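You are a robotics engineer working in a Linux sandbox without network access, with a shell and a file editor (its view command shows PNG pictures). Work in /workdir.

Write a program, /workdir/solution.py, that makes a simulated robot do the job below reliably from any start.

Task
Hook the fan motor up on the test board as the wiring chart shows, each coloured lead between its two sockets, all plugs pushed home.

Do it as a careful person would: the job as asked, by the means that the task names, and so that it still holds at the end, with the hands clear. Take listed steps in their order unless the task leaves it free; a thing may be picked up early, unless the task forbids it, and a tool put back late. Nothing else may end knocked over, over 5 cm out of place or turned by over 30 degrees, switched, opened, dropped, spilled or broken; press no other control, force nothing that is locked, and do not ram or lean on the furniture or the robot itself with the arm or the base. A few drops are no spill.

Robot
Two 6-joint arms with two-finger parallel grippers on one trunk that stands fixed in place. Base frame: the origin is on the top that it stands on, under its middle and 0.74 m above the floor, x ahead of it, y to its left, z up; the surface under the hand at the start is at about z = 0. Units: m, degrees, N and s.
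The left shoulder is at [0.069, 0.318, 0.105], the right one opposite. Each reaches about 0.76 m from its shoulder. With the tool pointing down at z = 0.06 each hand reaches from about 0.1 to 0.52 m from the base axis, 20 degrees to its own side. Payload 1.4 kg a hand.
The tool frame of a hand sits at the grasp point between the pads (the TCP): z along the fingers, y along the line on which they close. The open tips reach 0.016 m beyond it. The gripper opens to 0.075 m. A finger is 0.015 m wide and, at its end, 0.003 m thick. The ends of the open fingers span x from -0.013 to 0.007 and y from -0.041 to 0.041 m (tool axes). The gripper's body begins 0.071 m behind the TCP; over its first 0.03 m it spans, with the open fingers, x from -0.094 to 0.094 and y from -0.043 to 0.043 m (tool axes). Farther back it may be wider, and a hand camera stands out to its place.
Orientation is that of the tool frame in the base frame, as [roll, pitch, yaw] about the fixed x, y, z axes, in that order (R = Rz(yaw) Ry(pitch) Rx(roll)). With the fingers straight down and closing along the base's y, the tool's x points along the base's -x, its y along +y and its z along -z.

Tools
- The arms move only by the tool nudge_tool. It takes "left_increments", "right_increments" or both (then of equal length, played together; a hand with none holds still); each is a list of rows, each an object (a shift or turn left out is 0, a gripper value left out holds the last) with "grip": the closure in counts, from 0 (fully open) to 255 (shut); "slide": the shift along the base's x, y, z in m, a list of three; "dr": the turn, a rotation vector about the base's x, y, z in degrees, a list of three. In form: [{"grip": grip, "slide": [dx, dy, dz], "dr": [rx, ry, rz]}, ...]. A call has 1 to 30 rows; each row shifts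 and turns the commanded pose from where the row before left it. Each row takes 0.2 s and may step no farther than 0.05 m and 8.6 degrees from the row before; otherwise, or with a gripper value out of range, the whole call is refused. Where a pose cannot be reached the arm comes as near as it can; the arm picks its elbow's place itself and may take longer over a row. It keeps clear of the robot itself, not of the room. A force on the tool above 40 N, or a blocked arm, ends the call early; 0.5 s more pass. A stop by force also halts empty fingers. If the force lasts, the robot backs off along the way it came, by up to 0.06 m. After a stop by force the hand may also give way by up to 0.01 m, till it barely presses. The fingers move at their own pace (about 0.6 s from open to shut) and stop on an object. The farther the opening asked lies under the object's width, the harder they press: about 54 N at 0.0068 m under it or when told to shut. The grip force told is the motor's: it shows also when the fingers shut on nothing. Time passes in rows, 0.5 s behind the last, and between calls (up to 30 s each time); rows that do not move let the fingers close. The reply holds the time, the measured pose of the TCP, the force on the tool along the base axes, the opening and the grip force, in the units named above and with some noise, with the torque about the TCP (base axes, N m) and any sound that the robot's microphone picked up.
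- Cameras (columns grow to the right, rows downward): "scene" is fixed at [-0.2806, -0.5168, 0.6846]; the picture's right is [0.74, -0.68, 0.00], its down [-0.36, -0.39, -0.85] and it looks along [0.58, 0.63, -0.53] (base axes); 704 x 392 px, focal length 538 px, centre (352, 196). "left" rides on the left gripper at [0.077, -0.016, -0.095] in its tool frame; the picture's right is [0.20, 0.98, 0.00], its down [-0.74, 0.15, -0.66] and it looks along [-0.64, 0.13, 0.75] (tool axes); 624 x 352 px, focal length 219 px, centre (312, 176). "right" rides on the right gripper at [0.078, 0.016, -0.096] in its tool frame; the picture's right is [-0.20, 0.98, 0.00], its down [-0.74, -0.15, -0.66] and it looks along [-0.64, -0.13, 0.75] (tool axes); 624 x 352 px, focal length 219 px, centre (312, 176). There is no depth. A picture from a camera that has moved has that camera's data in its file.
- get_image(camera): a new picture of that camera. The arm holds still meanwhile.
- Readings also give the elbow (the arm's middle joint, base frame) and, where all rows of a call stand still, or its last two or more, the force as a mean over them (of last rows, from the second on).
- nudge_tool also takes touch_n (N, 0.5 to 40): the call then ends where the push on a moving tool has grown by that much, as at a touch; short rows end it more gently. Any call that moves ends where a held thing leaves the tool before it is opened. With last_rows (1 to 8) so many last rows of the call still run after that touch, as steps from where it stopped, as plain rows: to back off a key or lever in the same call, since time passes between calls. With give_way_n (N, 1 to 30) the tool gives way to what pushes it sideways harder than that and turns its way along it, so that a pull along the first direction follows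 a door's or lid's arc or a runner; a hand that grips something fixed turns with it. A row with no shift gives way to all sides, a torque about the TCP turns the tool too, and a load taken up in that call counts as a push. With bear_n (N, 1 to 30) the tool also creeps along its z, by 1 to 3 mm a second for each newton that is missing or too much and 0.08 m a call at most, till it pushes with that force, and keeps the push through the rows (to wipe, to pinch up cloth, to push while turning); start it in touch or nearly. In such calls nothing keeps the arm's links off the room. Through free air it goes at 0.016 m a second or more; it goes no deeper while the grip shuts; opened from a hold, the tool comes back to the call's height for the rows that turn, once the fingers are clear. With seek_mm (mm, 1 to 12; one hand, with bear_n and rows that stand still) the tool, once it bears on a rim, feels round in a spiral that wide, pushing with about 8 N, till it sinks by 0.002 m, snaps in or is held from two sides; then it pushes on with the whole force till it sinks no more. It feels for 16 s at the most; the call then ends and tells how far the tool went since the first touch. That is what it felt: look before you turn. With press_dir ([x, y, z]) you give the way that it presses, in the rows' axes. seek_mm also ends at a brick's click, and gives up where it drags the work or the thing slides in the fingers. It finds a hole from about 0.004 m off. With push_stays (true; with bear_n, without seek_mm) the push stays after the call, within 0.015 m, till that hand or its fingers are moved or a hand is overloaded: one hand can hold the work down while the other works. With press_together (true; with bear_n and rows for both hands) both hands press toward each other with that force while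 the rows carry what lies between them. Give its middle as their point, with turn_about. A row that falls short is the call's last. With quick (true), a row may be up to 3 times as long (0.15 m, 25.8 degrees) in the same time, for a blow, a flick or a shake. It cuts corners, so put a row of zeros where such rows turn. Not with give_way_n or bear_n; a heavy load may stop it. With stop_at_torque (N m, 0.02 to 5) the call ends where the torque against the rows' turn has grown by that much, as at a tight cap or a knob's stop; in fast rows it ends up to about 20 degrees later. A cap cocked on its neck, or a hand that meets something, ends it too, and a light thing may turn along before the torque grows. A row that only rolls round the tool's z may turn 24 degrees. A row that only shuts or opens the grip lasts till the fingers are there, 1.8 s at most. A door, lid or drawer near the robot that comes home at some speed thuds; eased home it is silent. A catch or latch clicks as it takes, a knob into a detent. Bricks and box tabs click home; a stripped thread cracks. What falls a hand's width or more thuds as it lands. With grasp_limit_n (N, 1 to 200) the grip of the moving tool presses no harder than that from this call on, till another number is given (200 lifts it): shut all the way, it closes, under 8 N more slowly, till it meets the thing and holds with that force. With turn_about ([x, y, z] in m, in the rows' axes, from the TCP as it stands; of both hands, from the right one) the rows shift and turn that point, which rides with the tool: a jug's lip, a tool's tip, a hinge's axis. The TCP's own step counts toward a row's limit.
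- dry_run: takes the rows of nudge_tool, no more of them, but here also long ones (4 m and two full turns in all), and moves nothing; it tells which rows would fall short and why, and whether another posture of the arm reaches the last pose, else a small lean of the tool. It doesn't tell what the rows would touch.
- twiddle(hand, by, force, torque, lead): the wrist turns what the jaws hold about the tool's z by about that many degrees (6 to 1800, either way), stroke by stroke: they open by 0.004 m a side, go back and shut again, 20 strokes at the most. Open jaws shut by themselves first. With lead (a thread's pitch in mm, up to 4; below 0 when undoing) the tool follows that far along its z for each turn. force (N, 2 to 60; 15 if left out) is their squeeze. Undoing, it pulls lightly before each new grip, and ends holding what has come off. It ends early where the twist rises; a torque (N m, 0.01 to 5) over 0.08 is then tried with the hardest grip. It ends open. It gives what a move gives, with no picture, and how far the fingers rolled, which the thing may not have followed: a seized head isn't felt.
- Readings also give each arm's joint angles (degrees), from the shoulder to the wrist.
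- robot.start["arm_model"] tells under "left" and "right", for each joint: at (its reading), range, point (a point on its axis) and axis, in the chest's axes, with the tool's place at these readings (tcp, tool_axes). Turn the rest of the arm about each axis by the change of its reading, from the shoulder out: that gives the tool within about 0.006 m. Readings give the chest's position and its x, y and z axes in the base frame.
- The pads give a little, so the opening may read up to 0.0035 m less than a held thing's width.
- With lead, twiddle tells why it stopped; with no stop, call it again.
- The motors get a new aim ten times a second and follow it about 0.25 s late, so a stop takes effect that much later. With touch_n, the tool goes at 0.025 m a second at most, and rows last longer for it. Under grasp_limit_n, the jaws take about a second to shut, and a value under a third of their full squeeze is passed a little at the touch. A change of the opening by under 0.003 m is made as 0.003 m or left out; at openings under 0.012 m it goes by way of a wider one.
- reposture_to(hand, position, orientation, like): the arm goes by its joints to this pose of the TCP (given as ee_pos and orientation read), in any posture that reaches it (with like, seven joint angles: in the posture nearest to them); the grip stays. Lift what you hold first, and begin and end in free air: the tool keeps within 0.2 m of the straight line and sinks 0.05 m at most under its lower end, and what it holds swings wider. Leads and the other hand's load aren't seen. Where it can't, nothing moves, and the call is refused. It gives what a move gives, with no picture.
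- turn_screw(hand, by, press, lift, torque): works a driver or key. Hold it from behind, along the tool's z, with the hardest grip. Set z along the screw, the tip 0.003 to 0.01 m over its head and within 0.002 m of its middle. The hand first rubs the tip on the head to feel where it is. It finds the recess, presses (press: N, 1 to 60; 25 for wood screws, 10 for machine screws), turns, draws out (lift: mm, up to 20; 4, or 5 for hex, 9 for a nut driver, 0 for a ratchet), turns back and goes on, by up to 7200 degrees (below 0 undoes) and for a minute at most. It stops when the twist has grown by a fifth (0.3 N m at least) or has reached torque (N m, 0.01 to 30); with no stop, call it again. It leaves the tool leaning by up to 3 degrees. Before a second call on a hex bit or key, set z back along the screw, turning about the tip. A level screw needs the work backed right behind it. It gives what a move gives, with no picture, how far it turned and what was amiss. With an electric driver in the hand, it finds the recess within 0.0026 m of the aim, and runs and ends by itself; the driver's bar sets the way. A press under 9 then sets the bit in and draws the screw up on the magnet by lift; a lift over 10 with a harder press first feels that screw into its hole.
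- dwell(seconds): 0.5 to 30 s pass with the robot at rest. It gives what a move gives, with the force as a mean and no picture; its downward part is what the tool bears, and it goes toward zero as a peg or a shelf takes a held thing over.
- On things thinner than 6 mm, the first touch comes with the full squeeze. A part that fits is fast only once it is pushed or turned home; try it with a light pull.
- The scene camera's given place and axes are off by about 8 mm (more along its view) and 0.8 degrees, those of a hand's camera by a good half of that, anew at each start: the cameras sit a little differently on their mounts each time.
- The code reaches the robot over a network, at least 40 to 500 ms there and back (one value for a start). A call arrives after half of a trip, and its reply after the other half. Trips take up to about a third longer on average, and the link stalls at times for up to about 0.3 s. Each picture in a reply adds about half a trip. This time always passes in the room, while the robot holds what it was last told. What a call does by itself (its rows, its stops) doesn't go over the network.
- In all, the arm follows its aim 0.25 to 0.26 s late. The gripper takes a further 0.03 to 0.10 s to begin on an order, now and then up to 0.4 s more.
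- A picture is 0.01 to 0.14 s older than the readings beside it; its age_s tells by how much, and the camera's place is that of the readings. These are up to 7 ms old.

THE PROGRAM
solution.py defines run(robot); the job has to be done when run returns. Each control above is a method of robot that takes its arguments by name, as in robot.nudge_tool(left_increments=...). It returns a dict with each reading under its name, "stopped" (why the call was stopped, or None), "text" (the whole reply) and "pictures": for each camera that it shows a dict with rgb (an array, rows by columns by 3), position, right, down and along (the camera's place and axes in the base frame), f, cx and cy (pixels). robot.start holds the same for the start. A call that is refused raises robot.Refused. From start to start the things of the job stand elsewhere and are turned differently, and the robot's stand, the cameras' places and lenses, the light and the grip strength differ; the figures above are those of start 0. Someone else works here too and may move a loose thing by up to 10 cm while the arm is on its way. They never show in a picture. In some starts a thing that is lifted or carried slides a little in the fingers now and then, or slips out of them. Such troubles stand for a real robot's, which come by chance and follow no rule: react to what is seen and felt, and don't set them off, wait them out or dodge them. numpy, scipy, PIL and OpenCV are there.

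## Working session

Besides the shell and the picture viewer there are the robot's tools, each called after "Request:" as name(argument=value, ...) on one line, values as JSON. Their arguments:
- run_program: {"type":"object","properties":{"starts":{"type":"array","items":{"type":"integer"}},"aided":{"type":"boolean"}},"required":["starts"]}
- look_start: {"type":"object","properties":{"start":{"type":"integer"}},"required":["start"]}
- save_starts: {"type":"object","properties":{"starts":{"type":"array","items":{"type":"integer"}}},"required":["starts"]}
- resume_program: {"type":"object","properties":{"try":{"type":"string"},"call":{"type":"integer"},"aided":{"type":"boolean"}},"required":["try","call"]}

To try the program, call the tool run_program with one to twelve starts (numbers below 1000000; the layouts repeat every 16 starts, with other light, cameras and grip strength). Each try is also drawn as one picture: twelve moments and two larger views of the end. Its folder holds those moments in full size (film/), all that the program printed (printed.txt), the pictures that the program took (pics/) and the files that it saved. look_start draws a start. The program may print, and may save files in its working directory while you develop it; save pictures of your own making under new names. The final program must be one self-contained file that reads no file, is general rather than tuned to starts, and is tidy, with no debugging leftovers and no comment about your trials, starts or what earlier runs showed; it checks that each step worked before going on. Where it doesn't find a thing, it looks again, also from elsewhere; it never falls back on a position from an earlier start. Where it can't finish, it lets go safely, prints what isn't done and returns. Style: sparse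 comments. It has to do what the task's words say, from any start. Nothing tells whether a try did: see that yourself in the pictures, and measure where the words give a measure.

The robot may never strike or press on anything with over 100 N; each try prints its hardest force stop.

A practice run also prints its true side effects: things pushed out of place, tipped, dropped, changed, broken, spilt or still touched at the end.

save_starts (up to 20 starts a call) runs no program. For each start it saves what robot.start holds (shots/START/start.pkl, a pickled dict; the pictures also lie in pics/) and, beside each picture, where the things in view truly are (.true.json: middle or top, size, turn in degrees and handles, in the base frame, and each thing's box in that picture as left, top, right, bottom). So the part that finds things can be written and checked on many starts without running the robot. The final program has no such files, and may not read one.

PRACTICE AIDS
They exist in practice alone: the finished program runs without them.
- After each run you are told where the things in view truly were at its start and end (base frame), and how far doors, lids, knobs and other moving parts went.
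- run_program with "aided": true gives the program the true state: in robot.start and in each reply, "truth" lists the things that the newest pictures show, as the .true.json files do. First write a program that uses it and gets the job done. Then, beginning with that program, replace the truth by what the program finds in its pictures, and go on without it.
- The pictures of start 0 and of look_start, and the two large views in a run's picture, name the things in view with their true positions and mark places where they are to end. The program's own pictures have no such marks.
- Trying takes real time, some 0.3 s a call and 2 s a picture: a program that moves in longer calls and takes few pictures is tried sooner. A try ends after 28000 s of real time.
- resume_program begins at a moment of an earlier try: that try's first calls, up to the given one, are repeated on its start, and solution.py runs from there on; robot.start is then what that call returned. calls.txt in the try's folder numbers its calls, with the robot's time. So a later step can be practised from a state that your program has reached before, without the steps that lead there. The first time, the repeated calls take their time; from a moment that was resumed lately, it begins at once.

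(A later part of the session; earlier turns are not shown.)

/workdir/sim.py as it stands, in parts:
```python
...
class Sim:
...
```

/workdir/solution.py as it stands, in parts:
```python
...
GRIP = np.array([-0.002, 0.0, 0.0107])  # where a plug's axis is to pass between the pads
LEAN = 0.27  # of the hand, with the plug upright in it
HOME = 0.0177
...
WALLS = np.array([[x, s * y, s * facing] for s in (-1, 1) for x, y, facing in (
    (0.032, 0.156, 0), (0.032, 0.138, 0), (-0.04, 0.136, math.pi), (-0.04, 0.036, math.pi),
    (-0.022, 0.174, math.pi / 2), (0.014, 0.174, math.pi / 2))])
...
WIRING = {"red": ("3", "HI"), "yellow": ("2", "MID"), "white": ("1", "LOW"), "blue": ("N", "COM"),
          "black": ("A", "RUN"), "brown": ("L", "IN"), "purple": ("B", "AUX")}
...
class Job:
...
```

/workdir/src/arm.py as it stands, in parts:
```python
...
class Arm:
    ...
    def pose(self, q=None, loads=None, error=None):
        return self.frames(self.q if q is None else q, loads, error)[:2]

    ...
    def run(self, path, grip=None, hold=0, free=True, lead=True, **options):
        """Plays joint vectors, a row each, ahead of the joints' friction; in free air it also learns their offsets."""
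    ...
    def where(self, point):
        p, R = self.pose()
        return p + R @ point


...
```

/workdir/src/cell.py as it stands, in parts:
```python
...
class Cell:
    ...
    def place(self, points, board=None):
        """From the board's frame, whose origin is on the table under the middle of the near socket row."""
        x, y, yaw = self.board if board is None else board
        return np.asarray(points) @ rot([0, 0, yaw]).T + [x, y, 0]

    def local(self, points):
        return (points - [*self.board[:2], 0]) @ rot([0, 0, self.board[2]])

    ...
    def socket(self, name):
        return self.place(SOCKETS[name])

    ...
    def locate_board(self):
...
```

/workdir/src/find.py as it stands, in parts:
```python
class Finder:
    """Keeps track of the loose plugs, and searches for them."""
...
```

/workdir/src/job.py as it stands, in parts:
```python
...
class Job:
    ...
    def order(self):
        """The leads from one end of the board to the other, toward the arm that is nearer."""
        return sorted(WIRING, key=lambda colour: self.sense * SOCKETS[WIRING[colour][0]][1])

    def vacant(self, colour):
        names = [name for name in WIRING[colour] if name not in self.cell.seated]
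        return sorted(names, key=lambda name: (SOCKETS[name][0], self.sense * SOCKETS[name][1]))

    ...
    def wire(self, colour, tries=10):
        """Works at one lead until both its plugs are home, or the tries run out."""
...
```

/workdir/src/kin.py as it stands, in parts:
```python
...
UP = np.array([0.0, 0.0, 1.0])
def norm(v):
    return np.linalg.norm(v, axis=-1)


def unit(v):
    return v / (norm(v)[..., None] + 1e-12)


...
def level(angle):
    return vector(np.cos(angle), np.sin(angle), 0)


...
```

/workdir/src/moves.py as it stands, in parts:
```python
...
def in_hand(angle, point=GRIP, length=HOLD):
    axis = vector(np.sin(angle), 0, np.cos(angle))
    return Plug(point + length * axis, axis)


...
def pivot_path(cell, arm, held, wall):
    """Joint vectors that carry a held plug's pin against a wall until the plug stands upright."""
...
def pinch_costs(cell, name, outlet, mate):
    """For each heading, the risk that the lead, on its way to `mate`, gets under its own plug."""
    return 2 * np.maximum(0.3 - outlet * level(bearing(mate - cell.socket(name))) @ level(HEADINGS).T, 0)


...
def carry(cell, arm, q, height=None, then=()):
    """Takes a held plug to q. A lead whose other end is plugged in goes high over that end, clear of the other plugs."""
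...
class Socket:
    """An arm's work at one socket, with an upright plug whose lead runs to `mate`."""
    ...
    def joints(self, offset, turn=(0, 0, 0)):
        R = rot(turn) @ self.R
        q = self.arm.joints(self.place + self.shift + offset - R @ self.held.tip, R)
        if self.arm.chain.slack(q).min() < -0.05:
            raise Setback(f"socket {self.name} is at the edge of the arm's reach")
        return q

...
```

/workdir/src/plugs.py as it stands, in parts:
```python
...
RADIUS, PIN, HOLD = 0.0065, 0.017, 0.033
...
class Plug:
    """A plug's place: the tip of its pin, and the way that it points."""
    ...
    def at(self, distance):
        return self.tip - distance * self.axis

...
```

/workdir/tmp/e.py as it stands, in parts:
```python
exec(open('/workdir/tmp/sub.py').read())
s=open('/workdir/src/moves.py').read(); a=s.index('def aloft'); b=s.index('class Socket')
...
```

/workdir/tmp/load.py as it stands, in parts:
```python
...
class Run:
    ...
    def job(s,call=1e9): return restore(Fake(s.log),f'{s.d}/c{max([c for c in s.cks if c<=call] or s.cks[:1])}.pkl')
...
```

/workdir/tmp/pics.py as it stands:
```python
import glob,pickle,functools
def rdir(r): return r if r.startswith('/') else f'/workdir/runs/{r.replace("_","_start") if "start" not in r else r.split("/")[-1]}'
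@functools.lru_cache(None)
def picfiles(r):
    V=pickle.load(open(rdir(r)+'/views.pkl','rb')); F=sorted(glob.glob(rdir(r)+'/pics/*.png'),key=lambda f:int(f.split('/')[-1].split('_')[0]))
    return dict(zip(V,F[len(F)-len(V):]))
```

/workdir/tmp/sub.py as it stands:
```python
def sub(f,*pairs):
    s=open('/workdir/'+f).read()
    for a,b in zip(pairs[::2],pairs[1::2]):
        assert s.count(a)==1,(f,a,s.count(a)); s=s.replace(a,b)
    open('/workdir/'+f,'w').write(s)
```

```bash
cd /workdir && cat src/job.py; cat mk.sh; cat exp/j2.py; cat src/devtools.py; cat sim.py
```

```text
DETOUR = 4.0  # the cost of laying a plug down and taking it anew
HANG = 0.41
TURN_RISK = (-69, -63, -51, 0, 57, 69, 75, 81, 87), (9, 2.2, 1.2, 0, 0, 0.2, 0.9, 2.5, 9)  # by the plug's angle in the hand


class Job:
    def __init__(self, robot):
        self.cell, self.hints, self.detour = Cell(robot), {colour: [] for colour in WIRING}, DETOUR
        self.finder, self.sense = None, 1

    def prepare(self):
        cell = self.cell
        cell.locate_board()
        for arm in cell.arms:
            persist(cell.calibrate, arm)
        self.finder, self.sense = Finder(cell), 1 if cell.board[1] > -0.03 else -1

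    def order(self):
        """The leads from one end of the board to the other, toward the arm that is nearer."""
        return sorted(WIRING, key=lambda colour: self.sense * SOCKETS[WIRING[colour][0]][1])

    def vacant(self, colour):
        names = [name for name in WIRING[colour] if name not in self.cell.seated]
        return sorted(names, key=lambda name: (SOCKETS[name][0], self.sense * SOCKETS[name][1]))

    def anchor(self, colour):
        """Where the lead leaves its seated plug, if it has one."""
        return next((self.cell.socket(name) + 0.04 * UP for name in WIRING[colour] if name in self.cell.seated), None)

    def crowding(self, spots):
        """A cost for laying a plug near the loose leads."""
        others = [other for kind in self.finder.known for other in self.finder.trusted(kind)]
        return sum(np.exp(-(norm(spots[:, None] - other.at(np.c_[[0.01, 0.04, 0.08, 0.12, 0.16]])).min(1) / 0.045) ** 2)
                   for other in others)

    def onward(self, arm, outlet, names):
        """The best socket for a plug in this hand, and what it costs to bring the plug home there."""
        cell, options = self.cell, []
        for k, name in enumerate(names):
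            cost = heading_costs(cell, arm, in_hand(LEAN), name)
            if len(names) == 1:
                cost += 0.5 * (pinch_costs(cell, name, outlet, cell.socket(MATES[name])) + slack_costs(cell, name, outlet))
            options.append((cost.min() + 1.5 * k, name))
        return min(options)

    def plan(self, plug, names, arms):
        """The best way to take a plug: cost, arm, joints, angle, opening, and its socket (None: move it only)."""
        cell, options = self.cell, []
        others = [other for kind in self.finder.known for other in self.finder.trusted(kind)
                  if not other.near(plug) and other.near(plug, 0.06)]
        for arm in arms:
            cost, q, angle, opening = grips(cell, arm, plug, others)
            if not np.isfinite(cost).any():
                continue
            rest, name = zip(*(self.onward(arm, outlet, names) for outlet in (-1, 1)))
            rest = np.add(rest, [best_wall(cell, arm, in_hand(a), [plug.tip])[0] for a in (-1.0, 1.2)])
            onward = np.where(angle < 0, *rest) + np.interp(np.degrees(angle), *TURN_RISK)
            cost = cost + np.minimum(onward, self.detour + 0.3 * abs(abs(angle) - 1.1))
            k = cell.shaken(cost + 0.1 * np.nan_to_num(abs(q - arm.q).max(1))).argmin()
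            options.append((cost[k], arm, q[k], angle[k], opening[k], name[int(angle[k] > 0)] if onward[k] < self.detour else None))
        return min(options, key=lambda option: option[0], default=(np.inf,))

    def fetch(self, colour):
        """Finds a loose plug of this colour and takes it; returns the arm and the socket to go to."""
        cell, finder, names = self.cell, self.finder, self.vacant(colour)
        plugs = (finder.trusted(colour) or finder.search(colour, self.hints[colour], self.anchor(colour)))[:len(names)]
        finder.known[colour] = []
        if not plugs:
            raise Stranded(f"no loose {colour} plug in sight")
        self.hints[colour] = [plug.at(HOLD) for plug in plugs]
        plug, way = min(((plug, self.plan(plug, names, cell.arms)) for plug in plugs), key=lambda option: option[1][0])
        for k in range(4):
            if way[0] == np.inf or len(names) == 1 and way[0] > self.detour + 3:
                finder.duds.append(plug)
                raise Stranded(f"no way to take the {colour} plug")
            arm, aim = way[1:3]
            hover = inspection(cell, arm, aim)
            cell.travel(arm, hover, OPEN, None if k == 0 or abs(hover - arm.q).max() > 0.6 else 0, [hover])
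            if k == 3:
                break
            finder.look(arm)
            fresh, finder.known[colour] = finder.trusted(colour, min(0.42, finder.trust(plug) - 0.1)), []
            if not fresh:
                raise Setback(f"the {colour} plug is not where it was")
            plug = min(fresh, key=lambda new: norm(new.at(HOLD) - plug.at(HOLD)))
            plugs = [plug, *(other for other in fresh + plugs if not other.near(plug, 0.02))][:len(names)]
            self.hints[colour], finder.known[colour] = [other.at(HOLD) for other in plugs], plugs
            way = self.plan(plug, names, [arm] if k else cell.arms)
            finder.known[colour] = []
            if way[0] < self.detour + 3 and way[1] is arm and abs(way[2] - aim).max() < 0.35:
                break
        try:
            take(cell, *way[1:5])
        except Setback:
            finder.duds.append(plug)
            raise
        arm.tether = self.anchor(colour)
        self.hints[colour] = self.hints[colour][1:]
        return arm, way[5]

    def put_down(self, colour, arm):
        """Lays the held plug on a free part of the table from where it can be taken to its socket."""
        cell, count, names = self.cell, 3000, self.vacant(colour)
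        p, R = arm.pose()
        now = Plug(p + R @ arm.held.tip, R @ arm.held.axis)
        angle = angle_of(arm.held)
        lean = np.clip(angle - math.copysign(math.pi / 2, angle), -0.55, 0.65)
        heading = cell.rng.uniform(-math.pi, math.pi, count)
        spot = cell.place(cell.rng.uniform([-0.2, -0.42, RADIUS], [0.22, 0.42, RADIUS], (count, 3)))
        R, axis = tool_axes(heading, lean), -math.copysign(1, angle) * level(heading)
        rise = max(HOLD * math.cos(angle - lean) - 0.003, 0) + 0.003
        q = arm.joints(spot + rise * UP - R @ arm.held.at(HOLD), R)
        free = np.min([cell.off_plate(spot + s * axis) for s in (-0.03, 0.04)], 0) > 0.04
        cost = strain(cell, arm, q, RELEASE) + np.where(free & (spot[:, 0] > 0.1), 0, np.inf) + 2 * self.crowding(spot)
        cost += 2 * norm(spot - now.tip) - 0.7 * axis @ now.axis + 3 * norm(spot - cell.socket(names[0]))
        held, tether, arm.held, arm.tether = arm.held, arm.tether, None, None
        best, tried = (np.inf, None), []
        for k in np.argsort(cost)[:np.isfinite(cost).sum()]:
            if len(tried) < 25 and all(norm(spot[k] - spot[j]) + 0.1 * norm(axis[k] - axis[j]) > 0.05 for j in tried):
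                tried.append(k)
                best = min(best, (cost[k] + self.prospect(Plug(spot[k] + HOLD * axis[k], axis[k]), names), k))
        arm.held, arm.tether = held, tether
        if best[1] is not None:
            carry(cell, arm, q[best[1]])
        self.hints[colour].append(arm.where(held.at(HOLD)))
        let_go(cell, arm)

    def prospect(self, plug, names):
        """What it would cost to take a plug from this place to a socket."""
        way = self.plan(plug, names, self.cell.arms)
        return min(way[0] + 3 * (way[-1] is None), 12)

    def lay_out(self, colour, arm, name):
        """Lifts the whole lead, and lays its loose end on open table within reach of the socket."""
        cell, socket, held = self.cell, self.cell.socket(name), arm.held
        turn, distance = (a.ravel() for a in np.meshgrid(np.radians(np.arange(0, 360, 12)), np.arange(0.15, 0.29, 0.02)))
        spots = socket * [1, 1, 0] + distance[:, None] * level(turn) + RADIUS * UP
        span = norm((spots[:, None] - socket - 0.058 * arm.outlet * level(HEADINGS))[..., :2])
        costs = heading_costs(cell, arm, held, name) + pinch_costs(cell, name, arm.outlet, spots)
        costs += (np.maximum(span - 0.17, 0) / 0.035) ** 2
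        cost = cell.shaken(costs.min(1) + 1.5 * self.crowding(spots) + 4 * np.exp(-cell.off_plate(spots) / 0.04))
        usable = (cell.off_plate(spots) > 0.05) & (spots[:, 0] > 0.09) & (cell.local(spots)[:, 0] < 0.12) & (cost < np.inf)
        R = tool_axes(HEADINGS[costs.argmin(1)], angle_of(held))
        final = arm.joints(socket + 0.06 * UP - R @ held.tip, R)
        above = np.mean([arm.pose()[0], *self.hints[colour][:1]], 0) * [1, 1, 0] + HANG * UP
        raised = aloft(cell, arm, above, arm.want)[1]
        arm.held, options, tried = None, [], []
        for k in sorted(np.flatnonzero(usable), key=lambda k: cost[k]):
            if len(options) < 10 and all(norm(spots[k] - spots[j]) > 0.03 for j in tried):
                tried.append(k)
                effort, over = aloft(cell, arm, spots[k] + 0.03 * level(turn[k]) + HANG * UP, final[k])
                if effort < np.inf:
                    mates = [Plug(spots[k] + HOLD * axis, axis) for axis in level(turn[k] + np.array([-0.4, 0.4]))]
                    options.append((cost[k] + 0.6 * effort + np.mean([self.prospect(mate, [MATES[name]]) for mate in mates]), k, over))
        arm.held = held
        if options:
            cell.travel(arm, raised, height=0.22)
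        for _, k, over in sorted(options, key=lambda option: option[0])[:3]:
            low = aloft(cell, arm, spots[k] - 0.02 * level(turn[k]) + 0.25 * UP, (over + final[k]) / 2)[1]
            try:
                path = np.array([raised, *cell.tour(arm, [raised, over, low], arm.opening, 0.035)])
            except Setback:
                continue
            arm.run(np.stack([(path[:-1] + path[1:]) / 2, path[1:]], 1).reshape(-1, 6))
            self.hints[colour] = [spots[k]]
            return

    def mate(self, colour, name):
        """Where the lead of the plug for this socket runs to."""
        if MATES[name] in self.cell.seated:
            return self.cell.socket(MATES[name])
        return self.hints[colour][0] if self.hints[colour] else np.zeros(3)

    def plug_in(self, colour, arm, name):
        """Takes a held, upright plug to its socket and pushes it home."""
        arm.tether = self.anchor(colour)
        if arm.tether is None:
            self.lay_out(colour, arm, name)
        if not Socket(self.cell, arm, name, arm.held, self.mate(colour, name)).insert():
            raise Setback(f"the {colour} plug did not get into socket {name}")
        self.cell.mark(name, True)
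        let_go(self.cell, arm)

    def connect(self, colour):
        """Brings one loose plug of this lead into a socket."""
        cell = self.cell
        arm, name = self.fetch(colour)
        if name is not None:
            cost, wall = best_wall(cell, arm, arm.held, [arm.pose()[0] if arm.tether is None else arm.tether])
            if cost < np.inf:
                pivot(cell, arm, wall)
                return self.plug_in(colour, arm, name)
        self.detour += 1.5
        self.put_down(colour, arm)

    def take_seated(self, colour, name):
        """Takes hold of the plug that stands in a socket."""
        cell = self.cell
        cell.mark(name, False)
        try:
            arm = min(cell.arms, key=lambda arm: cell.shaken(heading_costs(cell, arm, in_hand(LEAN), name).min()))
            socket = Socket(cell, arm, name, in_hand(LEAN), self.mate(colour, name))
            socket.grasp()
        except Setback:
            cell.mark(name, True)
            raise
        return socket

    def reseat(self, colour, name):
        """Pulls a plug and puts it in again; a loose mate that was hard to find or take is brought into the open."""
        socket = self.take_seated(colour, name)
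        socket.pull()
        self.plug_in(colour, socket.arm, name)

    def recover(self, colour):
        for arm in self.cell.arms:
            if arm.held is not None:
                if is_plug(arm.opening):
                    self.put_down(colour, arm)
                else:
                    self.hints[colour].append(arm.where(arm.held.at(HOLD)))
                    let_go(self.cell, arm)

    def wire(self, colour, tries=10):
        """Works at one lead until both its plugs are home, or the tries run out."""
        self.cell.doubt, self.detour, misses = 0.0, DETOUR, 0
        self.finder.known.setdefault(colour, [])
        for _ in range(tries):
            if not self.vacant(colour):
                break
            try:
                self.recover(colour)
                if misses >= 3 and len(self.vacant(colour)) == 1:
                    misses = 0
                    self.reseat(colour, MATES[self.vacant(colour)[0]])
                self.connect(colour)
            except Setback as setback:
                print(setback)
                misses += 3 if isinstance(setback, Stranded) else 1
                self.cell.doubt = min(self.cell.doubt + 0.15, 0.6)
        with attempt():
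            persist(self.recover, colour)
        if not self.vacant(colour):
            del self.finder.known[colour]

    def review(self):
        """Looks at the sockets from several sides, and strikes off those that show as empty."""
        cell, options = self.cell, []
        sockets = cell.place(SOCKET_XYZ)
        for arm in cell.arms:
            q, seen, rays = cell.outlooks(arm, [-0.12, -0.28, 0.08], [0.2, 0.28, 0.17], sockets, 1.15, 0.02, 1.0)
            options += [(arm, *option) for option in zip(q, seen * (0.2 * norm(rays[..., :2]) / norm(rays) ** 2) ** 2, bearing(rays))]
        arms, q, worth, sides = zip(*options)
        q, worth, sides, need = np.array(q), np.minimum(worth, 1), np.array(sides), np.ones(len(sockets))
        for _ in range(8):
            k = (worth @ need * [math.exp(-0.1 * abs(posture - arm.q).max()) for arm, posture in zip(arms, q)]).argmax()
            need = need * (1 - 0.75 * worth[k])
            worth = worth * (1 - 0.9 * worth[k] * np.exp(-(wrap(sides - sides[k]) / 0.4) ** 2))
            cell.travel(arms[k], q[k], OPEN, then=[q[k]])
            arms[k].look()
cd /workdir; cat src/kin.py src/see.py src/arm.py src/cell.py src/plugs.py src/find.py src/moves.py src/job.py src/devtools.py $1 > solution.py; python3 -m py_compile solution.py
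def run(robot):
    def body(job):
        job.prepare()
        for colour in job.order():
            job.wire(colour,8)
        with attempt(): job.review()
        for arm in job.cell.arms: job.cell.park(arm)
    session(robot,body)


import pickle, os, time, sys, copy, traceback
np.set_printoptions(precision=4, suppress=True, linewidth=200)
cv2.setNumThreads(1)
def TR(az,lean,tilt=0): return tool_axes(math.radians(az),math.radians(lean),math.radians(tilt))
class Rec:
    def __init__(s,robot,base=0): s.r=robot; s.start=robot.start; s.Refused=robot.Refused; s.log=[('start',None,robot.start)]; s.last=robot.start; s.base=base
    def __getattr__(s,name):
        if name.startswith('__'): raise AttributeError(name)
        def f(**kw):
            out=getattr(s.r,name)(**kw); o=dict(out); o['pictures']={k:{a:b for a,b in p.items() if a!='rgb'} for k,p in out.get('pictures',{}).items()}; s.log.append((name,kw,o))
            if 'left_ee_pos' in out: s.last=out
            return out
        return f
LINES=[]; VIEWS={}; CTX={}; EVENTS=[]
def callno(): return len(CTX['rec'].log)-1+CTX['rec'].base
def say(*a): LINES.append(' '.join(str(x) for x in a))
def mm(v): return np.round(np.asarray(v)*1000,1)
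def who(n=2): return '/'.join(f.name for f in traceback.extract_stack()[-n-3:-n] if f.name not in('wrapped','run','wire'))
def event(kind,**kw): EVENTS.append(dict(kw,kind=kind,call=callno(),t=CTX['rec'].last['time_s'],colour=CTX.get('colour'),name=CTX.get('name')))
View.__getstate__=lambda s:{k:x for k,x in s.__dict__.items() if k not in('rgb','log')}
_look=Arm.look
def look(self):
    v=_look(self)
    if 'rec' in CTX:
        cell=CTX['job'].cell; o=cell.other(self); v.call=callno()
        VIEWS[v.call]=dict(v.__getstate__(),side=self.side,who=who(),held=self.held and (self.held.tip.copy(),self.held.axis.copy()),colour=CTX.get('colour'),name=CTX.get('name'),boxes=cell.boxes,other=(o.q,o.opening))
        say(f'#{v.call} look {self.side[0]} {who()}')
    return v
Arm.look=look
_run=Arm.run
def arm_run(self,path,*a,**kw):
    try: _run(self,path,*a,**kw)
    finally:
        if 'rec' in CTX: rep(self,who()+f' n{len(path)}')
Arm.run=arm_run
def rep(arm,tag=''):
    p,R=arm.pose(); g,G=arm.pose(arm.want); out=arm.robot.last; cell=CTX['job'].cell
    extra=[l for l in out['text'].split('\n') if not any(l.startswith(k) for k in ('time_s','left_','right_','chest','left joints allow','right joints allow'))]
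    ins=CTX.get('ins'); tip=f' tip{mm(ins.tip())}' if ins and arm.held is not None else ''
    say(f"#{callno()} {out['time_s']} {arm.side[0]} {tag} p{np.round(cell.local(p)*1000).astype(int)} e{mm(p-g)} r{np.round(np.degrees(rotvec(R@G.T)),1)} F{arm.force} op {arm.opening}{tip}",extra or '')
def spy(owner,name,before=None,after=None):
    f=owner[name] if isinstance(owner,dict) else getattr(owner,name)
    def wrapped(*a,**kw):
        if 'rec' not in CTX: return f(*a,**kw)
        if before: before(*a,**kw)
        try: out=f(*a,**kw)
        except Setback as e:
            if not hasattr(e,'told'): e.told=1; say('SETBACK',name,e); event('setback',where=name,why=str(e))
            raise
        if after: after(out,*a,**kw)
        return out
    owner.__setitem__(name,wrapped) if isinstance(owner,dict) else setattr(owner,name,wrapped)
def pl(p): cell=CTX['job'].cell; return f"{np.round(cell.local(p.at(HOLD))*1000).astype(int)} yaw {np.degrees(bearing(p.axis)):.0f} pitch {np.degrees(np.arcsin(p.axis[2])):.0f} s{p.score:.2f}"
def _connect(job,colour): CTX.update(colour=colour,name=None,ins=None); checkpoint(job,f'c{callno()}'); say('=====',colour,job.vacant(colour),'cpu %.0f'%time.process_time()); event('connect'); finish(CTX['rec'],False)
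spy(Job,'connect',_connect)
spy(Job,'fetch',None,lambda out,job,c:(CTX.update(name=out[1]),event('fetched',side=out[0].side,angle=angle_of(out[0].held))))
spy(Job,'put_down',lambda *a:(CTX.update(ins=None),event('put_down')))
spy(Job,'recover')
spy(Job,'reseat',lambda job,c,name:(CTX.update(colour=c,name=name,ins=None),checkpoint(job,f'c{callno()}'),say('===== FREE',c),event('note',text='FREE')))
spy(Job,'lay_out',lambda job,c,arm,name:CTX.update(name=name,ins=None),lambda o,job,c,arm,name:(say('   LAY',mm(job.cell.local(job.hints[c][0]))),event('note',text='lay%s'%np.round(job.cell.local(job.hints[c][0])[:2]*1000).astype(int))))
spy(Socket,'pull',lambda s:(CTX.update(ins=s),event('note',text='pull')))
spy(Socket,'clear',lambda s,w:event('note',text='SWEEP'))
spy(Socket,'grasp',lambda s:CTX.update(ins=s))
def _plan(w,job,plug,names,arms):
    if 'prospect' not in who(3): say('   plan',pl(plug),'->','none' if len(w)==1 else f'{w[1].side} cost {w[0]:.2f} phi {np.degrees(w[3]):.0f} open {w[4]} to {w[5]}'); CTX['plug']=plug
spy(Job,'plan',None,_plan)
spy(Finder,'look',None,lambda sc,f,arm:say('   known',CTX['colour'],[pl(p) for p in f.known[CTX['colour']][:4]]))
spy(globals(),'take',lambda cell,arm,*a:event('take',plug=pl(CTX['plug'])))
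spy(globals(),'pivot',lambda cell,arm,wall:(CTX.update(ins=None),say('   wall',wall),event('pivot',wall=wall,angle=angle_of(arm.held))))
spy(globals(),'gauge',None,lambda o,cell,arm,wall,flat:(say('   GAUGE T',mm(o.tip),'phi %.1f'%np.degrees(angle_of(o))),event('gauge',tip=o.tip.copy(),angle=angle_of(o),wall=wall,side=arm.side)))
spy(Socket,'face',None,lambda o,s:(say('   FACE %.0f'%np.degrees(s.tried[-1]),'outlet',s.arm.outlet,'mate at %.0f'%np.degrees(bearing(s.mate-s.place))),event('note',text='h%.0f/%.0f'%(np.degrees(s.tried[-1]),np.degrees(bearing(s.mate-s.place))))))
spy(Socket,'approach',lambda s:CTX.update(ins=s),lambda o,s:say('   T',mm(s.arm.held.tip),'phi %.1f'%np.degrees(angle_of(s.arm.held)),'socket corr',mm(s.place-s.cell.place(SOCKETS[CTX['name']]))))
spy(Socket,'wiggle',None,lambda o,s,spot:event('wiggle',tip=s.tip()))
spy(Socket,'enter',None,lambda o,s:event('entered',T=(s.place+s.tip()[2]*UP-s.arm.pose()[0])@s.arm.pose()[1],guess=s.arm.held.tip.copy(),ok=o))
spy(Socket,'land',None,lambda o,s,spot:event('land',spot=spot,tip=s.tip()))
def _seated(o,s,limit):
    p,R=s.arm.pose(); T=(s.place-HOME*UP-p)@R; ax=-UP@R
    say('   SEATED T',mm(T),'phi %.1f side %.1f'%(np.degrees(np.arctan2(ax[0],ax[2])),np.degrees(ax[1]))); event('seated',T=T,axis=ax,side=s.arm.side,guess=s.arm.held.tip.copy(),snap=s.arm.snapped)
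spy(Socket,'seat',None,_seated)
def finish(rec,full=True):
    open('say.txt','w').write('\n'.join(LINES)+'\n')
    if full: pickle.dump(rec.log,open('log.pkl','wb')); pickle.dump(VIEWS,open('views.pkl','wb')); pickle.dump(EVENTS,open('events.pkl','wb'))
class _P(pickle.Pickler):
    def persistent_id(s,o):
        if isinstance(o,Rec) or type(o).__name__ in('Fake','Sim'): return 'robot'
        if isinstance(o,type) and globals().get(o.__name__) is o and o.__module__ not in ('builtins',) and not o.__module__.startswith(('scipy','numpy')): return o.__name__
def checkpoint(job,name):
    with open(name+'.pkl','wb') as f: _P(f).dump(job)
def restore(robot,f):
    class U(pickle.Unpickler):
        def persistent_load(s,k): return robot if k=='robot' else globals()[k]
    return U(open(f,'rb')).load()
def session(robot,body,resume=None):
    rec=Rec(robot,int(resume.split('/c')[-1][:-4]) if resume else 0); job=restore(rec,resume) if resume else Job(rec); CTX.update(rec=rec,job=job)
    import builtins; globals()['print']=lambda *a:say('PRINT',*a)
    try: body(job)
    except Exception: say(traceback.format_exc()); builtins.print('CRASH',traceback.format_exc()[-300:])
    finally:
        checkpoint(job,f'c{callno()}'); finish(rec); builtins.print('seated',len(job.cell.seated),'setbacks',sum(e['kind']=='setback' for e in EVENTS),'cpu %.0f'%time.process_time())
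# kinematic stand-in for the robot (dev only)
import copy
class Sim:
    Refused=type('Refused',(Exception,),{})
    def __init__(s,start):
        s.start=pickle.load(open(f'/workdir/shots/{start}/start.pkl','rb')); s.t=0; s.n=0
        s.pose={k:(np.array(s.start[k+'_ee_pos']),Rotation.from_euler('xyz',s.start[k+'_orientation'],degrees=True).as_matrix()) for k in('left','right')}
        s.pose0=dict(s.pose); s.op={'left':.075,'right':.075}; s.trace=[]
    def nudge_tool(s,**kw):
        for k in s.pose:
            rows=kw.get(k+'_increments',[]); assert len(rows)<=30
            for r in rows:
                p,R=s.pose[k]; assert np.linalg.norm(r.get('slide',[0]))<=.05 and np.linalg.norm(r.get('dr',[0]))<=8.6
                s.pose[k]=p+r.get('slide',0),rot(np.radians(r.get('dr',[0,0,0])))@R; s.t+=.2; s.trace.append((k,*s.pose[k]))
                if 'grip' in r: s.op[k]=max(.012,.075*(1-r['grip']/255))
        s.t+=.8; s.n+=1; out={k:v for k,v in s.start.items() if k not in('pictures','arm_model')}; out['time_s']=round(s.t,1); out['text']=''; out['stopped']=None
        for k,(p,R) in s.pose.items(): out[k+'_ee_pos']=p; out[k+'_orientation']=Rotation.from_matrix(R).as_euler('xyz',degrees=True); out[k+'_opening']=s.op[k]
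        return out
    def get_image(s,camera):
        s.t+=.3; pic=dict(s.start['pictures'][camera])
        if camera!='scene':
            (p0,R0),(p,R)=s.pose0[camera],s.pose[camera]; M=R@R0.T
            pic['position']=p+M@(np.array(pic['position'])-p0)
            for k in('right','down','along'): pic[k]=M@np.array(pic[k])
        return {'pictures':{camera:pic}}
```

```bash
cd /workdir && ls shots | head -40 | tr '\n' ' '; python3 -c "
import json,glob
f=sorted(glob.glob('shots/0/pics/*scene*.true.json'))[0]
d=json.load(open(f)); print(d.keys()); 
for t in d['things'][:16]: print({k:v for k,v in t.items() if k!='box'})
" | cut -c1-260; cat tmp/k1.py | head -50; cat tmp/load.py
```

```text
0 1 10 11 12 13 14 15 2 3 4 5 6 7 8 9 dict_keys(['time_s', 'things'])
{'name': 'brown patch lead', 'centre': [0.314, 0.638, 0.003], 'corners': [[0.286, 0.704, 0.002], [0.313, 0.549, 0.007], [0.35, 0.557, 0.007], [0.315, 0.712, 0.002]], 'top_z': 0.007}
{'name': 'brown banana plug', 'centre': [0.318, 0.522, 0.007], 'size': [0.013, 0.013, 0.055], 'yaw': 7.0, 'tilt': 90, 'foot_top_z': [0.0, 0.013]}
{'name': 'brown banana plug', 'centre': [0.355, 0.53, 0.007], 'size': [0.013, 0.013, 0.055], 'yaw': -161.0, 'tilt': 90, 'foot_top_z': [0.0, 0.013]}
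{'name': 'blue patch lead', 'centre': [0.19, -0.098, 0.003], 'corners': [[0.165, -0.013, 0.007], [0.182, -0.169, 0.002], [0.209, -0.168, 0.002], [0.202, -0.011, 0.007]], 'top_z': 0.007}
{'name': 'blue banana plug', 'centre': [0.162, 0.014, 0.007], 'size': [0.013, 0.013, 0.055], 'yaw': -172.0, 'tilt': 90, 'foot_top_z': [0.0, 0.013]}
{'name': 'blue banana plug', 'centre': [0.2, 0.017, 0.007], 'size': [0.013, 0.013, 0.055], 'yaw': 3.0, 'tilt': 90, 'foot_top_z': [0.0, 0.013]}
{'name': 'white patch lead', 'centre': [0.501, 0.595, 0.003], 'corners': [[0.472, 0.661, 0.002], [0.501, 0.506, 0.007], [0.538, 0.515, 0.007], [0.501, 0.67, 0.002]], 'top_z': 0.007}
{'name': 'white banana plug', 'centre': [0.507, 0.48, 0.007], 'size': [0.013, 0.013, 0.055], 'yaw': 8.0, 'tilt': 90, 'foot_top_z': [0.0, 0.013]}
{'name': 'white banana plug', 'centre': [0.544, 0.488, 0.007], 'size': [0.013, 0.013, 0.055], 'yaw': -160.0, 'tilt': 90, 'foot_top_z': [0.0, 0.013]}
{'name': 'yellow patch lead', 'centre': [0.539, -0.155, 0.003], 'corners': [[0.473, -0.097, 0.007], [0.57, -0.221, 0.002], [0.593, -0.204, 0.002], [0.503, -0.075, 0.007]], 'top_z': 0.007}
{'name': 'yellow banana plug', 'centre': [0.456, -0.075, 0.007], 'size': [0.013, 0.013, 0.055], 'yaw': -143.0, 'tilt': 90, 'foot_top_z': [0.0, 0.013]}
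{'name': 'yellow banana plug', 'centre': [0.487, -0.052, 0.007], 'size': [0.013, 0.013, 0.055], 'yaw': 35.0, 'tilt': 90, 'foot_top_z': [0.0, 0.013]}
{'name': 'red patch lead', 'centre': [0.154, 0.573, 0.003], 'corners': [[0.1, 0.622, 0.002], [0.189, 0.491, 0.007], [0.22, 0.513, 0.007], [0.121, 0.638, 0.002]], 'top_z': 0.007}
{'name': 'red banana plug', 'centre': [0.204, 0.469, 0.007], 'size': [0.013, 0.013, 0.055], 'yaw': 35.0, 'tilt': 90, 'foot_top_z': [0.0, 0.013]}
{'name': 'red banana plug', 'centre': [0.236, 0.491, 0.007], 'size': [0.013, 0.013, 0.055], 'yaw': -144.0, 'tilt': 90, 'foot_top_z': [0.0, 0.013]}
{'name': 'black patch lead', 'centre': [0.441, 0.638, 0.003], 'corners': [[0.412, 0.554, 0.007], [0.45, 0.55, 0.007], [0.465, 0.709, 0.002], [0.434, 0.71, 0.002]], 'top_z': 0.007}
exec(open('/workdir/tmp/load.py').read()); exec(open('/workdir/sim.py').read())
import time
for s in map(int,sys.argv[1:]):
    sim=Sim(s); job=Job(sim); cell=job.cell; cell.board=find_board(View(sim.start['pictures']['scene']))[1]; job.finder=Finder(cell); out=[]; t0=time.time()
    for a in cell.arms: cell.park(a)
    for c,(name,n2) in WIRING.items():
        cs=[best_heading(cell,a,in_hand(LEAN),cell.place(SOCKETS[name]))[0] for a in cell.arms]; arm=cell.arms[np.argmin(cs)]
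        cell.park(cell.other(arm)); arm.held=in_hand(LEAN); arm.opening=.012; sim.op[arm.side]=.012
        side=1 if c in('red','white','black','brown') else -1
        job.hints[c]=[cell.place([.05,.25*side,0])]
        try:
            cost,wall=best_wall(cell,arm,in_hand(1.2),[job.hints[c][0]]); cell.travel(arm,pivot_path(cell,arm,in_hand(1.2),wall)[0]); n=sim.n; t=sim.t; sim.trace=[]
            job.lay_out(c,arm,name); spot=job.hints[c][0]; tr=np.array([p+R@OUTLET for k,p,R in sim.trace if k==arm.side]); top=tr[tr[:,2]>.36]
            ax=unit((spot-cell.place(SOCKETS[name]))*[1,1,0]); arm.held=None; w=job.plan(Plug(spot+HOLD*ax,ax),[n2],cell.arms)
            out.append(f"{name}{arm.side[0]}{np.round(cell.local(spot)[:2]*100).astype(int)} n{sim.n-n} {sim.t-t:.0f}s miss{norm((top-spot-.04*ax)[:,:2]).min()*100 if len(top) else -1:.0f} c{w[0]:.1f}"+(f"/{np.degrees(w[3]):.0f}" if len(w)>1 else ''))
        except Setback as e: out.append(name+' '+str(e))
        arm.held=None
    print(s,cell.board[:2].round(2),' | '.join(out),f'cpu {time.time()-t0:.0f}',flush=True)
exec(open('/workdir/dev.py').read()); loadsrc('see','arm','cell','plugs','find','moves','job','devtools'); exec(open('/workdir/tmp/pics.py').read())
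class Run:
    def __init__(s,r):
        s.r=r; s.d=rdir(r); s.log=pickle.load(open(s.d+'/log.pkl','rb')); s.V=pickle.load(open(s.d+'/views.pkl','rb')); s.E=pickle.load(open(s.d+'/events.pkl','rb'))
        s.cks=sorted(int(f.split('/c')[-1][:-4]) for f in glob.glob(s.d+'/c[0-9]*.pkl'))
    def job(s,call=1e9): return restore(Fake(s.log),f'{s.d}/c{max([c for c in s.cks if c<=call] or s.cks[:1])}.pkl')
    def view(s,k):
        v=View.__new__(View); v.__dict__.update(s.V[k]); v.rgb=cv2.imread(picfiles(s.r)[k])[...,::-1].copy(); v.log=np.log(v.rgb.astype(np.float32)+8); return v
    def scene(s,k):
        job=s.job(k); cell=job.cell; v=s.view(k); arm=cell.arms[v.side=='right']; o=cell.other(arm); o.q,o.opening=v.other; cell.boxes=v.boxes
        return Scene(cell,arm,v)
def draw(sc,plugs,im=None):
    im=sc.view.rgb.copy() if im is None else im
    for p in plugs:
        for d,col in ((0,(255,0,0)),(0.017,(0,255,0)),(0.055,(0,0,255))): cv2.circle(im,tuple((sc.view.project(p.at(d))-.5).round().astype(int).tolist()),1,col,-1)
    return im
```

```bash
cd /workdir && cat > tmp/k3.py <<'EOF'
exec(open('/workdir/tmp/load.py').read()); exec(open('/workdir/sim.py').read())
import time, json, glob
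W={}
def truth(s,cell):
    th=[]
    for f in glob.glob(f'/workdir/shots/{s}/pics/*.true.json'): th+=json.load(open(f))['things']
    out={c:[] for c in WIRING}
    for t in th:
        if t['name'].endswith('banana plug'):
            c=t['name'].split()[0]; p=np.array(t['centre']); a=level(np.radians(t['yaw']+90)); a*=np.sign(a[1]*(cell.board[1]-p[1]))
            if all(norm(q.at(.0275)-p)>.005 for q in out[c]): out[c].append(Plug(p+.0275*a,a,.9))
    for c,(a,b) in (('purple',('blue','yellow')),('black',('brown','white'))):
        if len(out[c])<2:
            m=(out[a][0].tip+out[a][1].tip+out[b][0].tip+out[b][1].tip)/4; ax=level(np.sign(cell.board[1]-m[1])*math.pi/2)
            out[c]=[Plug(m+[d,0,0],ax,.9) for d in(-.019,.019)]
    return out
def flook(f,arm):
    for c in f.known: f.known[c]=list(W['plugs'][c])
def fsearch(f,c,h,a): flook(f,None); return f.known[c]
Finder.look=flook; Finder.search=fsearch
_take=take
def take(cell,arm,q,angle,opening):
    _take(cell,arm,q,angle,opening); c=W['c']; pt=arm.where(GRIP)
    W['plugs'][c].remove(min(W['plugs'][c],key=lambda p:norm(p.at(HOLD)-pt))); W['o'].append(f"{arm.side[0]}{np.degrees(angle):.0f}")
def pivot(cell,arm,wall):
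    path=pivot_path(cell,arm,arm.held,wall); carry(cell,arm,path[0]); arm.run(list(path[1:])); arm.held=in_hand(LEAN); W['o'].append('w%d'%np.argmin(norm(WALLS-wall)))
Socket.sight=lambda s:None
def land(s,spot): s.arm.run([s.joints(spot)])
Socket.land=land
def enter(s): s.arm.run([s.joints(-HOME*UP)]); W['o'].append('%s h%.0f p%.1f'%(s.name,np.degrees(s.tried[-1]),pinch_costs(s.cell,s.name,s.arm.outlet,s.mate)[np.argmin(abs(HEADINGS-s.tried[-1]))])); return True
Socket.enter=enter
def seat(s,l): s.arm.snapped=True
Socket.seat=seat
_lay=Job.lay_out
def lay(job,c,arm,name):
    old=job.hints[c]; _lay(job,c,arm,name)
    if job.hints[c] is old: W['o'].append('NOLAY'); return
    spot=job.hints[c][0]; ax=unit((spot-job.cell.socket(name))*[1,1,0]); W['plugs'][c]=[Plug(spot+HOLD*ax,ax,.9)]; job.finder.known[c]=[]; W['o'].append('lay%s'%np.round(job.cell.local(spot)[:2]*100).astype(int))
Job.lay_out=lay
_pd=Job.put_down
def pd(job,c,arm):
    held=arm.held; _lg=globals()['let_go']
    def lg(cell,arm):
        p,R=arm.pose(); a=unit((R@held.axis)*[1,1,0]); m=(p+R@held.at(HOLD))*[1,1,0]+RADIUS*UP; W['plugs'][c].append(Plug(m+HOLD*a,a,.9)); W['o'].append('PUT%s'%np.round(cell.local(m)[:2]*100).astype(int)); _lg(cell,arm)
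    globals()['let_go']=lg
    try: _pd(job,c,arm)
    finally: globals()['let_go']=_lg
Job.put_down=pd
_aloft=aloft
def aloft(cell,arm,point,near):
    r=_aloft(cell,arm,point,near)
    if r[0]==np.inf and arm.tether is not None: W['o'].append('LOW')
    return r
P=print
def print(*a): W['o'].append('!'+' '.join(map(str,a)))
for s in map(int,sys.argv[1:]):
    t0=time.time(); sim=Sim(s); job=Job(sim); cell=job.cell; W['o']=[]; cell.locate_board(); job.finder,job.sense=Finder(cell),1 if cell.board[1]>-.03 else -1
    W['plugs']=truth(s,cell); flook(job.finder,None)
    P('==',s,cell.board.round(2),[np.degrees(a.home[:4]).round().astype(int).tolist() for a in cell.arms])
    for c in job.order():
        W['c']=c; W['o']=[]; job.wire(c,6); P(' ',c[:3],' '.join(W['o']),'' if not job.vacant(c) else 'FAILED',flush=True)
    P('  t %.0f calls %d cpu %.0f'%(sim.t,sim.n,time.time()-t0),flush=True)
EOF
export OMP_NUM_THREADS=1; (timeout 550 python3 tmp/k3.py 0 > tmp/o0.txt 2>&1 &) ; timeout 550 python3 tmp/k3.py 3 > tmp/o1.txt 2>&1; sleep 5; tail -20 tmp/o0.txt tmp/o1.txt | cut -c1-250 2>/dev/null || (tail -n 20 tmp/o0.txt; tail -n 20 tmp/o1.txt)
```

```text
tail: option used in invalid context -- 2
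```

```bash
cd /workdir && cat tmp/o0.txt tmp/o1.txt | cut -c1-250
```

```text
== 0 [0.3  0.25 0.  ] [[-100, -20, 80, 45], [10, -20, 80, 45]]
  pur l75 w4 lay[-19 -15] B h-112 p0.0 l57 w1 AUX h-82 p0.0 
  bla l69 w6 lay[-19 -16] A h-98 p0.0 l63 w7 RUN h-82 p0.0 
  red l57 w10 lay[-17 -13] 3 h-82 p0.0 l63 w7 HI h-90 p0.1 
  yel r-81 PUT[-10 -12] l57 w7 lay[-19 -15] 2 h-75 p0.0 l57 w7 MID h-90 p0.1 
  whi l69 w6 lay[-19 -12] 1 h-75 p0.0 l57 w7 LOW h-90 p0.1 
  bro l63 w11 lay[-14  21] IN h60 p0.0 l75 w6 L h-53 p0.0 
  blu l75 w4 lay[-2 36] N h53 p0.0 l-51 w8 COM h38 p0.0 
  t 588 calls 221 cpu 26
== 3 [ 0.3  -0.18  0.  ] [[0, -35, 95, 45], [-90, -20, 80, 45]]
  blu r57 w4 lay[-19  11] N h120 p0.0 r57 w7 COM h75 p0.1 
  bro l57 w6 lay[-17   4] L h-82 p0.0 r63 w1 IN h68 p0.0 
  whi l-63 PUT[-11  -2] r57 w4 lay[-17  10] 1 h90 p0.0 r63 w1 LOW h105 p0.6 
  yel r63 w0 lay[-17   6] 2 h82 p0.0 r63 w1 MID h105 p0.6 
  red r81 w1 lay[-19   8] 3 h75 p0.0 r57 w0 HI h105 p0.6 
  bla l-63 PUT[-10   0] r57 w4 lay[-11 -30] A h-53 p0.0 r57 w4 RUN h-75 p0.2 
  pur r63 w4 lay[-10 -32] B h-53 p0.0 r57 w4 AUX h-82 p0.0 
  t 642 calls 233 cpu 30
```

```bash
cd /workdir && export OMP_NUM_THREADS=1; (timeout 570 python3 tmp/k3.py 1 2 4 5 6 7 8 > tmp/o0.txt 2>&1 &) ; timeout 570 python3 tmp/k3.py 9 10 11 12 13 14 15 > tmp/o1.txt 2>&1; sleep 20; cat tmp/o0.txt tmp/o1.txt | grep -E '==|!|FAILED|NOLAY|LOW |Error|PUT.*PUT|p[1-9]\.|p0.[5-9]' | grep -vE '^  whi[^!]*LOW h[0-9-]+ p0.[0-4] $' | cut -c1-250
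```

```text
== 1 [0.25 0.17 0.  ] [[-90, -20, 80, 45], [-10, -20, 80, 45]]
== 2 [0.31 0.23 0.  ] [[-100, -20, 80, 45], [10, -35, 95, 45]]
IndexError: list index out of range
== 9 [0.22 0.2  0.  ] [[-100, -20, 80, 45], [0, -20, 80, 45]]
  yel r-63 PUT[ 19 -28] l57 w0 lay[ -8 -26] 2 h-68 p0.0 r81 PUT[  5 -26] l57 w11 MID h-98 p0.0 
== 10 [0.31 0.03 0.  ] [[-40, -35, 95, 45], [-40, -35, 95, 45]]
  bla l57 w6 lay[  2 -31] A h-60 p0.0 r63 w0 RUN h-7 p2.3 
  red l57 w6 lay[-17  -2] 3 h-120 p0.0 l69 w7 HI h-60 p1.1 
== 11 [0.3  0.02 0.  ] [[-40, -35, 95, 45], [-40, -35, 95, 45]]
  bla l57 w6 lay[  2 -31] A h-60 p0.0 r63 w0 RUN h-15 p2.1 
  red l57 w6 lay[-17 -13] 3 h-90 p0.0 l63 w7 HI h-60 p1.1 
  blu r63 PUT[-17   4] l63 w6 lay[ 2 36] N h38 p0.0 l57 w6 COM h45 p1.1 
== 12 [0.31 0.23 0.  ] [[-100, -20, 80, 45], [10, -35, 95, 45]]
== 13 [0.29 0.21 0.  ] [[-100, -20, 80, 45], [0, -20, 80, 45]]
== 14 [ 0.3  -0.05  0.  ] [[-40, -35, 95, 45], [-60, -20, 80, 45]]
  blu r57 w0 lay[-16  22] N h82 p0.0 l63 w7 COM h7 p2.2 
  whi l57 w6 lay[-17  -6] 1 h-90 p0.0 r63 w1 LOW h68 p1.8 
  yel r57 w0 lay[-19  -2] 2 h112 p0.0 r57 w1 MID h90 p1.1 
  red l57 w6 lay[-17  -9] 3 h-82 p0.4 r69 w0 HI h98 p0.8 
  bla l-63 PUT[-11 -16] r57 w0 lay[ -2 -33] A h-30 p0.0 r57 w0 RUN h105 p1.0 
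  pur r57 w0 lay[ -2 -34] B h-38 p0.0 r57 w0 AUX h-60 p0.7 
== 15 [0.28 0.23 0.  ] [[-100, -20, 80, 45], [10, -20, 80, 45]]
```

```bash
cd /workdir && tail -n 12 tmp/o0.txt | cut -c1-200; grep -h "  t " tmp/o0.txt tmp/o1.txt | tr '\n' ';'
```

```text
  whi l69 w6 lay[-17 -11] 1 h-75 p0.0 l63 w7 LOW h-90 p0.1 
  bro l75 w11 lay[-10  24] IN h53 p0.0 l75 w6 L h-53 p0.0 
  blu l63 w4 lay[ 2 36] N h53 p0.0 l-51 w3 COM h38 p0.0 
  t 581 calls 225 cpu 26
Traceback (most recent call last):
  File "/workdir/tmp/k3.py", line 58, in <module>
    W['plugs']=truth(s,cell); flook(job.finder,None)
               ~~~~~^^^^^^^^
  File "/workdir/tmp/k3.py", line 14, in truth
    m=(out[a][0].tip+out[a][1].tip+out[b][0].tip+out[b][1].tip)/4; ax=level(np.sign(cell.board[1]-m[1])*math.pi/2)
       ~~~~~~^^^
IndexError: list index out of range
  t 645 calls 240 cpu 32;  t 581 calls 225 cpu 26;  t 745 calls 269 cpu 35;  t 603 calls 223 cpu 27;  t 621 calls 231 cpu 26;  t 610 calls 227 cpu 25;  t 566 calls 216 cpu 23;  t 612 calls 224 cpu 27;  t 601 calls 225 cpu 26;
```

```bash
cd /workdir && python3 - <<'EOF'
exec(open('tmp/sub.py').read())
sub('tmp/k3.py',"""    for c,(a,b) in (('purple',('blue','yellow')),('black',('brown','white'))):
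        if len(out[c])<2:
            m=(out[a][0].tip+out[a][1].tip+out[b][0].tip+out[b][1].tip)/4; ax""","""    for c,xy in dict(red=(-.08,.21),brown=(.035,.24),black=(.13,.27),white=(.22,.21),blue=(-.12,-.21),purple=(.02,-.25),yellow=(.17,-.28)).items():
        if len(out[c])<2:
            m=cell.place([*xy,RADIUS]); ax""")
EOF
export OMP_NUM_THREADS=1; (timeout 570 python3 tmp/k3.py 4 5 6 > tmp/o0.txt 2>&1 &) ; timeout 570 python3 tmp/k3.py 7 8 > tmp/o1.txt 2>&1; sleep 40; cat tmp/o0.txt tmp/o1.txt | grep -E '==|!|FAILED|NOLAY|LOW |Error|PUT.*PUT|p[1-9]\.|p0.[5-9]' | grep -vE '^  whi[^!]*LOW h[0-9-]+ p0.[0-4] $' | cut -c1-250
```

```text
== 4 [ 0.29 -0.08  0.  ] [[-30, -35, 95, 45], [-70, -20, 80, 45]]
  whi l57 w6 lay[-14  -4] 1 h-90 p0.0 r75 w1 LOW h98 p0.8 
  yel r63 w0 lay[-19  -2] 2 h112 p0.0 r63 w1 MID h105 p0.6 
== 5 [0.24 0.23 0.  ] [[0, -35, 95, 45], [10, -20, 80, 45]]
== 6 [ 0.32 -0.19  0.  ] [[0, -35, 95, 45], [-100, -20, 80, 45]]
  whi l-63 PUT[-13   2] r57 w1 lay[-17  10] 1 h82 p0.0 r63 w1 LOW h98 p0.8 
  yel r57 w0 lay[-17   6] 2 h82 p0.0 r63 w1 MID h98 p0.8 
  red l-63 PUT[-12   3] r57 w4 lay[-19   8] 3 h75 p0.0 r57 w0 HI h98 p0.8 
== 7 [ 0.31 -0.08  0.  ] [[-30, -35, 95, 45], [-70, -20, 80, 45]]
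  blu r57 w0 lay[-19  15] N h105 p0.1 r57 w7 COM h45 p1.1 
  whi l57 w6 lay[-17  -6] 1 h-82 p0.0 r63 w1 LOW h82 p1.3 
  yel r57 w0 lay[-19  -2] 2 h112 p0.0 r63 w1 MID h90 p1.1 
  red l-63 PUT[-10   0] r63 w1 lay[-17   2] 3 h90 p0.0 r63 w0 HI h98 p0.8 
  pur r57 w5 lay[  2 -36] B h-45 p0.0 r57 w0 AUX h-68 p0.5 
== 8 [0.3  0.02 0.  ] [[-40, -35, 95, 45], [-40, -35, 95, 45]]
  bla l57 w6 lay[  2 -31] A h-60 p0.0 r63 w0 RUN h-15 p2.1 
  red l57 w6 lay[-17 -13] 3 h-90 p0.0 l63 w7 HI h-68 p0.9 
  blu r-63 PUT[-11  10] l57 w6 lay[ 2 32] N h38 p0.0 l57 w6 COM h45 p1.1 
```

```bash
cd /workdir && sh mk.sh exp/j2.py && rm -rf old/src_v6 && cp -r src old/src_v6 && cat tmp/ev.py tmp/lift.py | cut -c1-260
```

```text
import sys,glob,pickle,numpy as np
for d in sorted(glob.glob(f'/workdir/runs/{sys.argv[1]}*')):
    E=pickle.load(open(d+'/events.pkl','rb')); print('##',d.split('/')[-1]); line=''; bad=False; col=None
    def flush():
        if line and (bad or len(sys.argv)>2): print(line)
    for e in E:
        k=e['kind']
        if k=='connect': flush(); line=f"{e['call']} {e['colour'][:3]}"; bad=False; n=0
        elif k=='take': line+=' '+e['plug'].replace('yaw ','y').replace('pitch ','p').replace('  ',' ').replace('  ',' ').replace('[ ','[')
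        elif k=='fetched': line+=f" {e['side'][0]}{np.degrees(e['angle']):.0f}>{e['name']}"
        elif k=='gauge': line+=f" g{np.degrees(e['angle']):.0f}"
        elif k=='land': n+=1
        elif k=='entered': line+=f" L{n-1}{'' if e['ok'] else 'x'}"; bad|=n>4; n=0
        elif k=='seated': line+=' OK' if e['snap'] else ' ok-nosnap'; bad|=not e['snap']
        elif k=='put_down': line+=' put'
        elif k=='setback': line+=f" !{e['call']} {e['why'].replace('the ','')[:60]}"; bad=True
        elif k=='note': line+=' '+e['text']
    flush()
# moments at which a released, seated plug changed height
exec(open('/workdir/tmp/load.py').read())
for d in sorted(glob.glob(f'/workdir/runs/{sys.argv[1]}*')):
    r=Run(d); cell=r.job().cell
    say={int(l.split()[0][1:]):l for l in open(r.d+'/say.txt') if l.startswith('#')}
    col={n:c for c in WIRING for n in WIRING[c]}; last={}
    for k,(n,kw,o) in enumerate(r.log):
        ev=[e for e in r.E if e['call']<=k][-1:] 
        for name,c in col.items():
            s=cell.place(SOCKETS[name])
            z=[round(t['centre'][2]*1000) for t in o.get('truth',[]) if t['name']==c+' banana plug' and norm(np.array(t['centre'][:2])-s[:2])<0.022 and (t['tilt']<8 or t['tilt']>172)]
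            if not z: continue
            mine=ev and ev[0]['name']==name and 'let_go' not in say.get(k,'') and any(w in say.get(k,'') for w in('shove','land','wiggle','pull','clear','travel','sight','grasp','shut'))
            if name in last and not mine and z[0]>=59 and z[0]!=last[name][1] and last[name][1]<66: print(d[-3:],name,c[:3],last[name],'->',(k,z[0]),ev[0]['colour'][:3],ev[0]['name'],' '.join(say.get(k,'').split()[2:12])[:90])
            last[name]=(k,z[0])
    print(d[-3:],'end',{n:z for n,(k,z) in last.items() if z!=57},'seen late',sum(k>len(r.log)-25 for k,z in last.values()))
```

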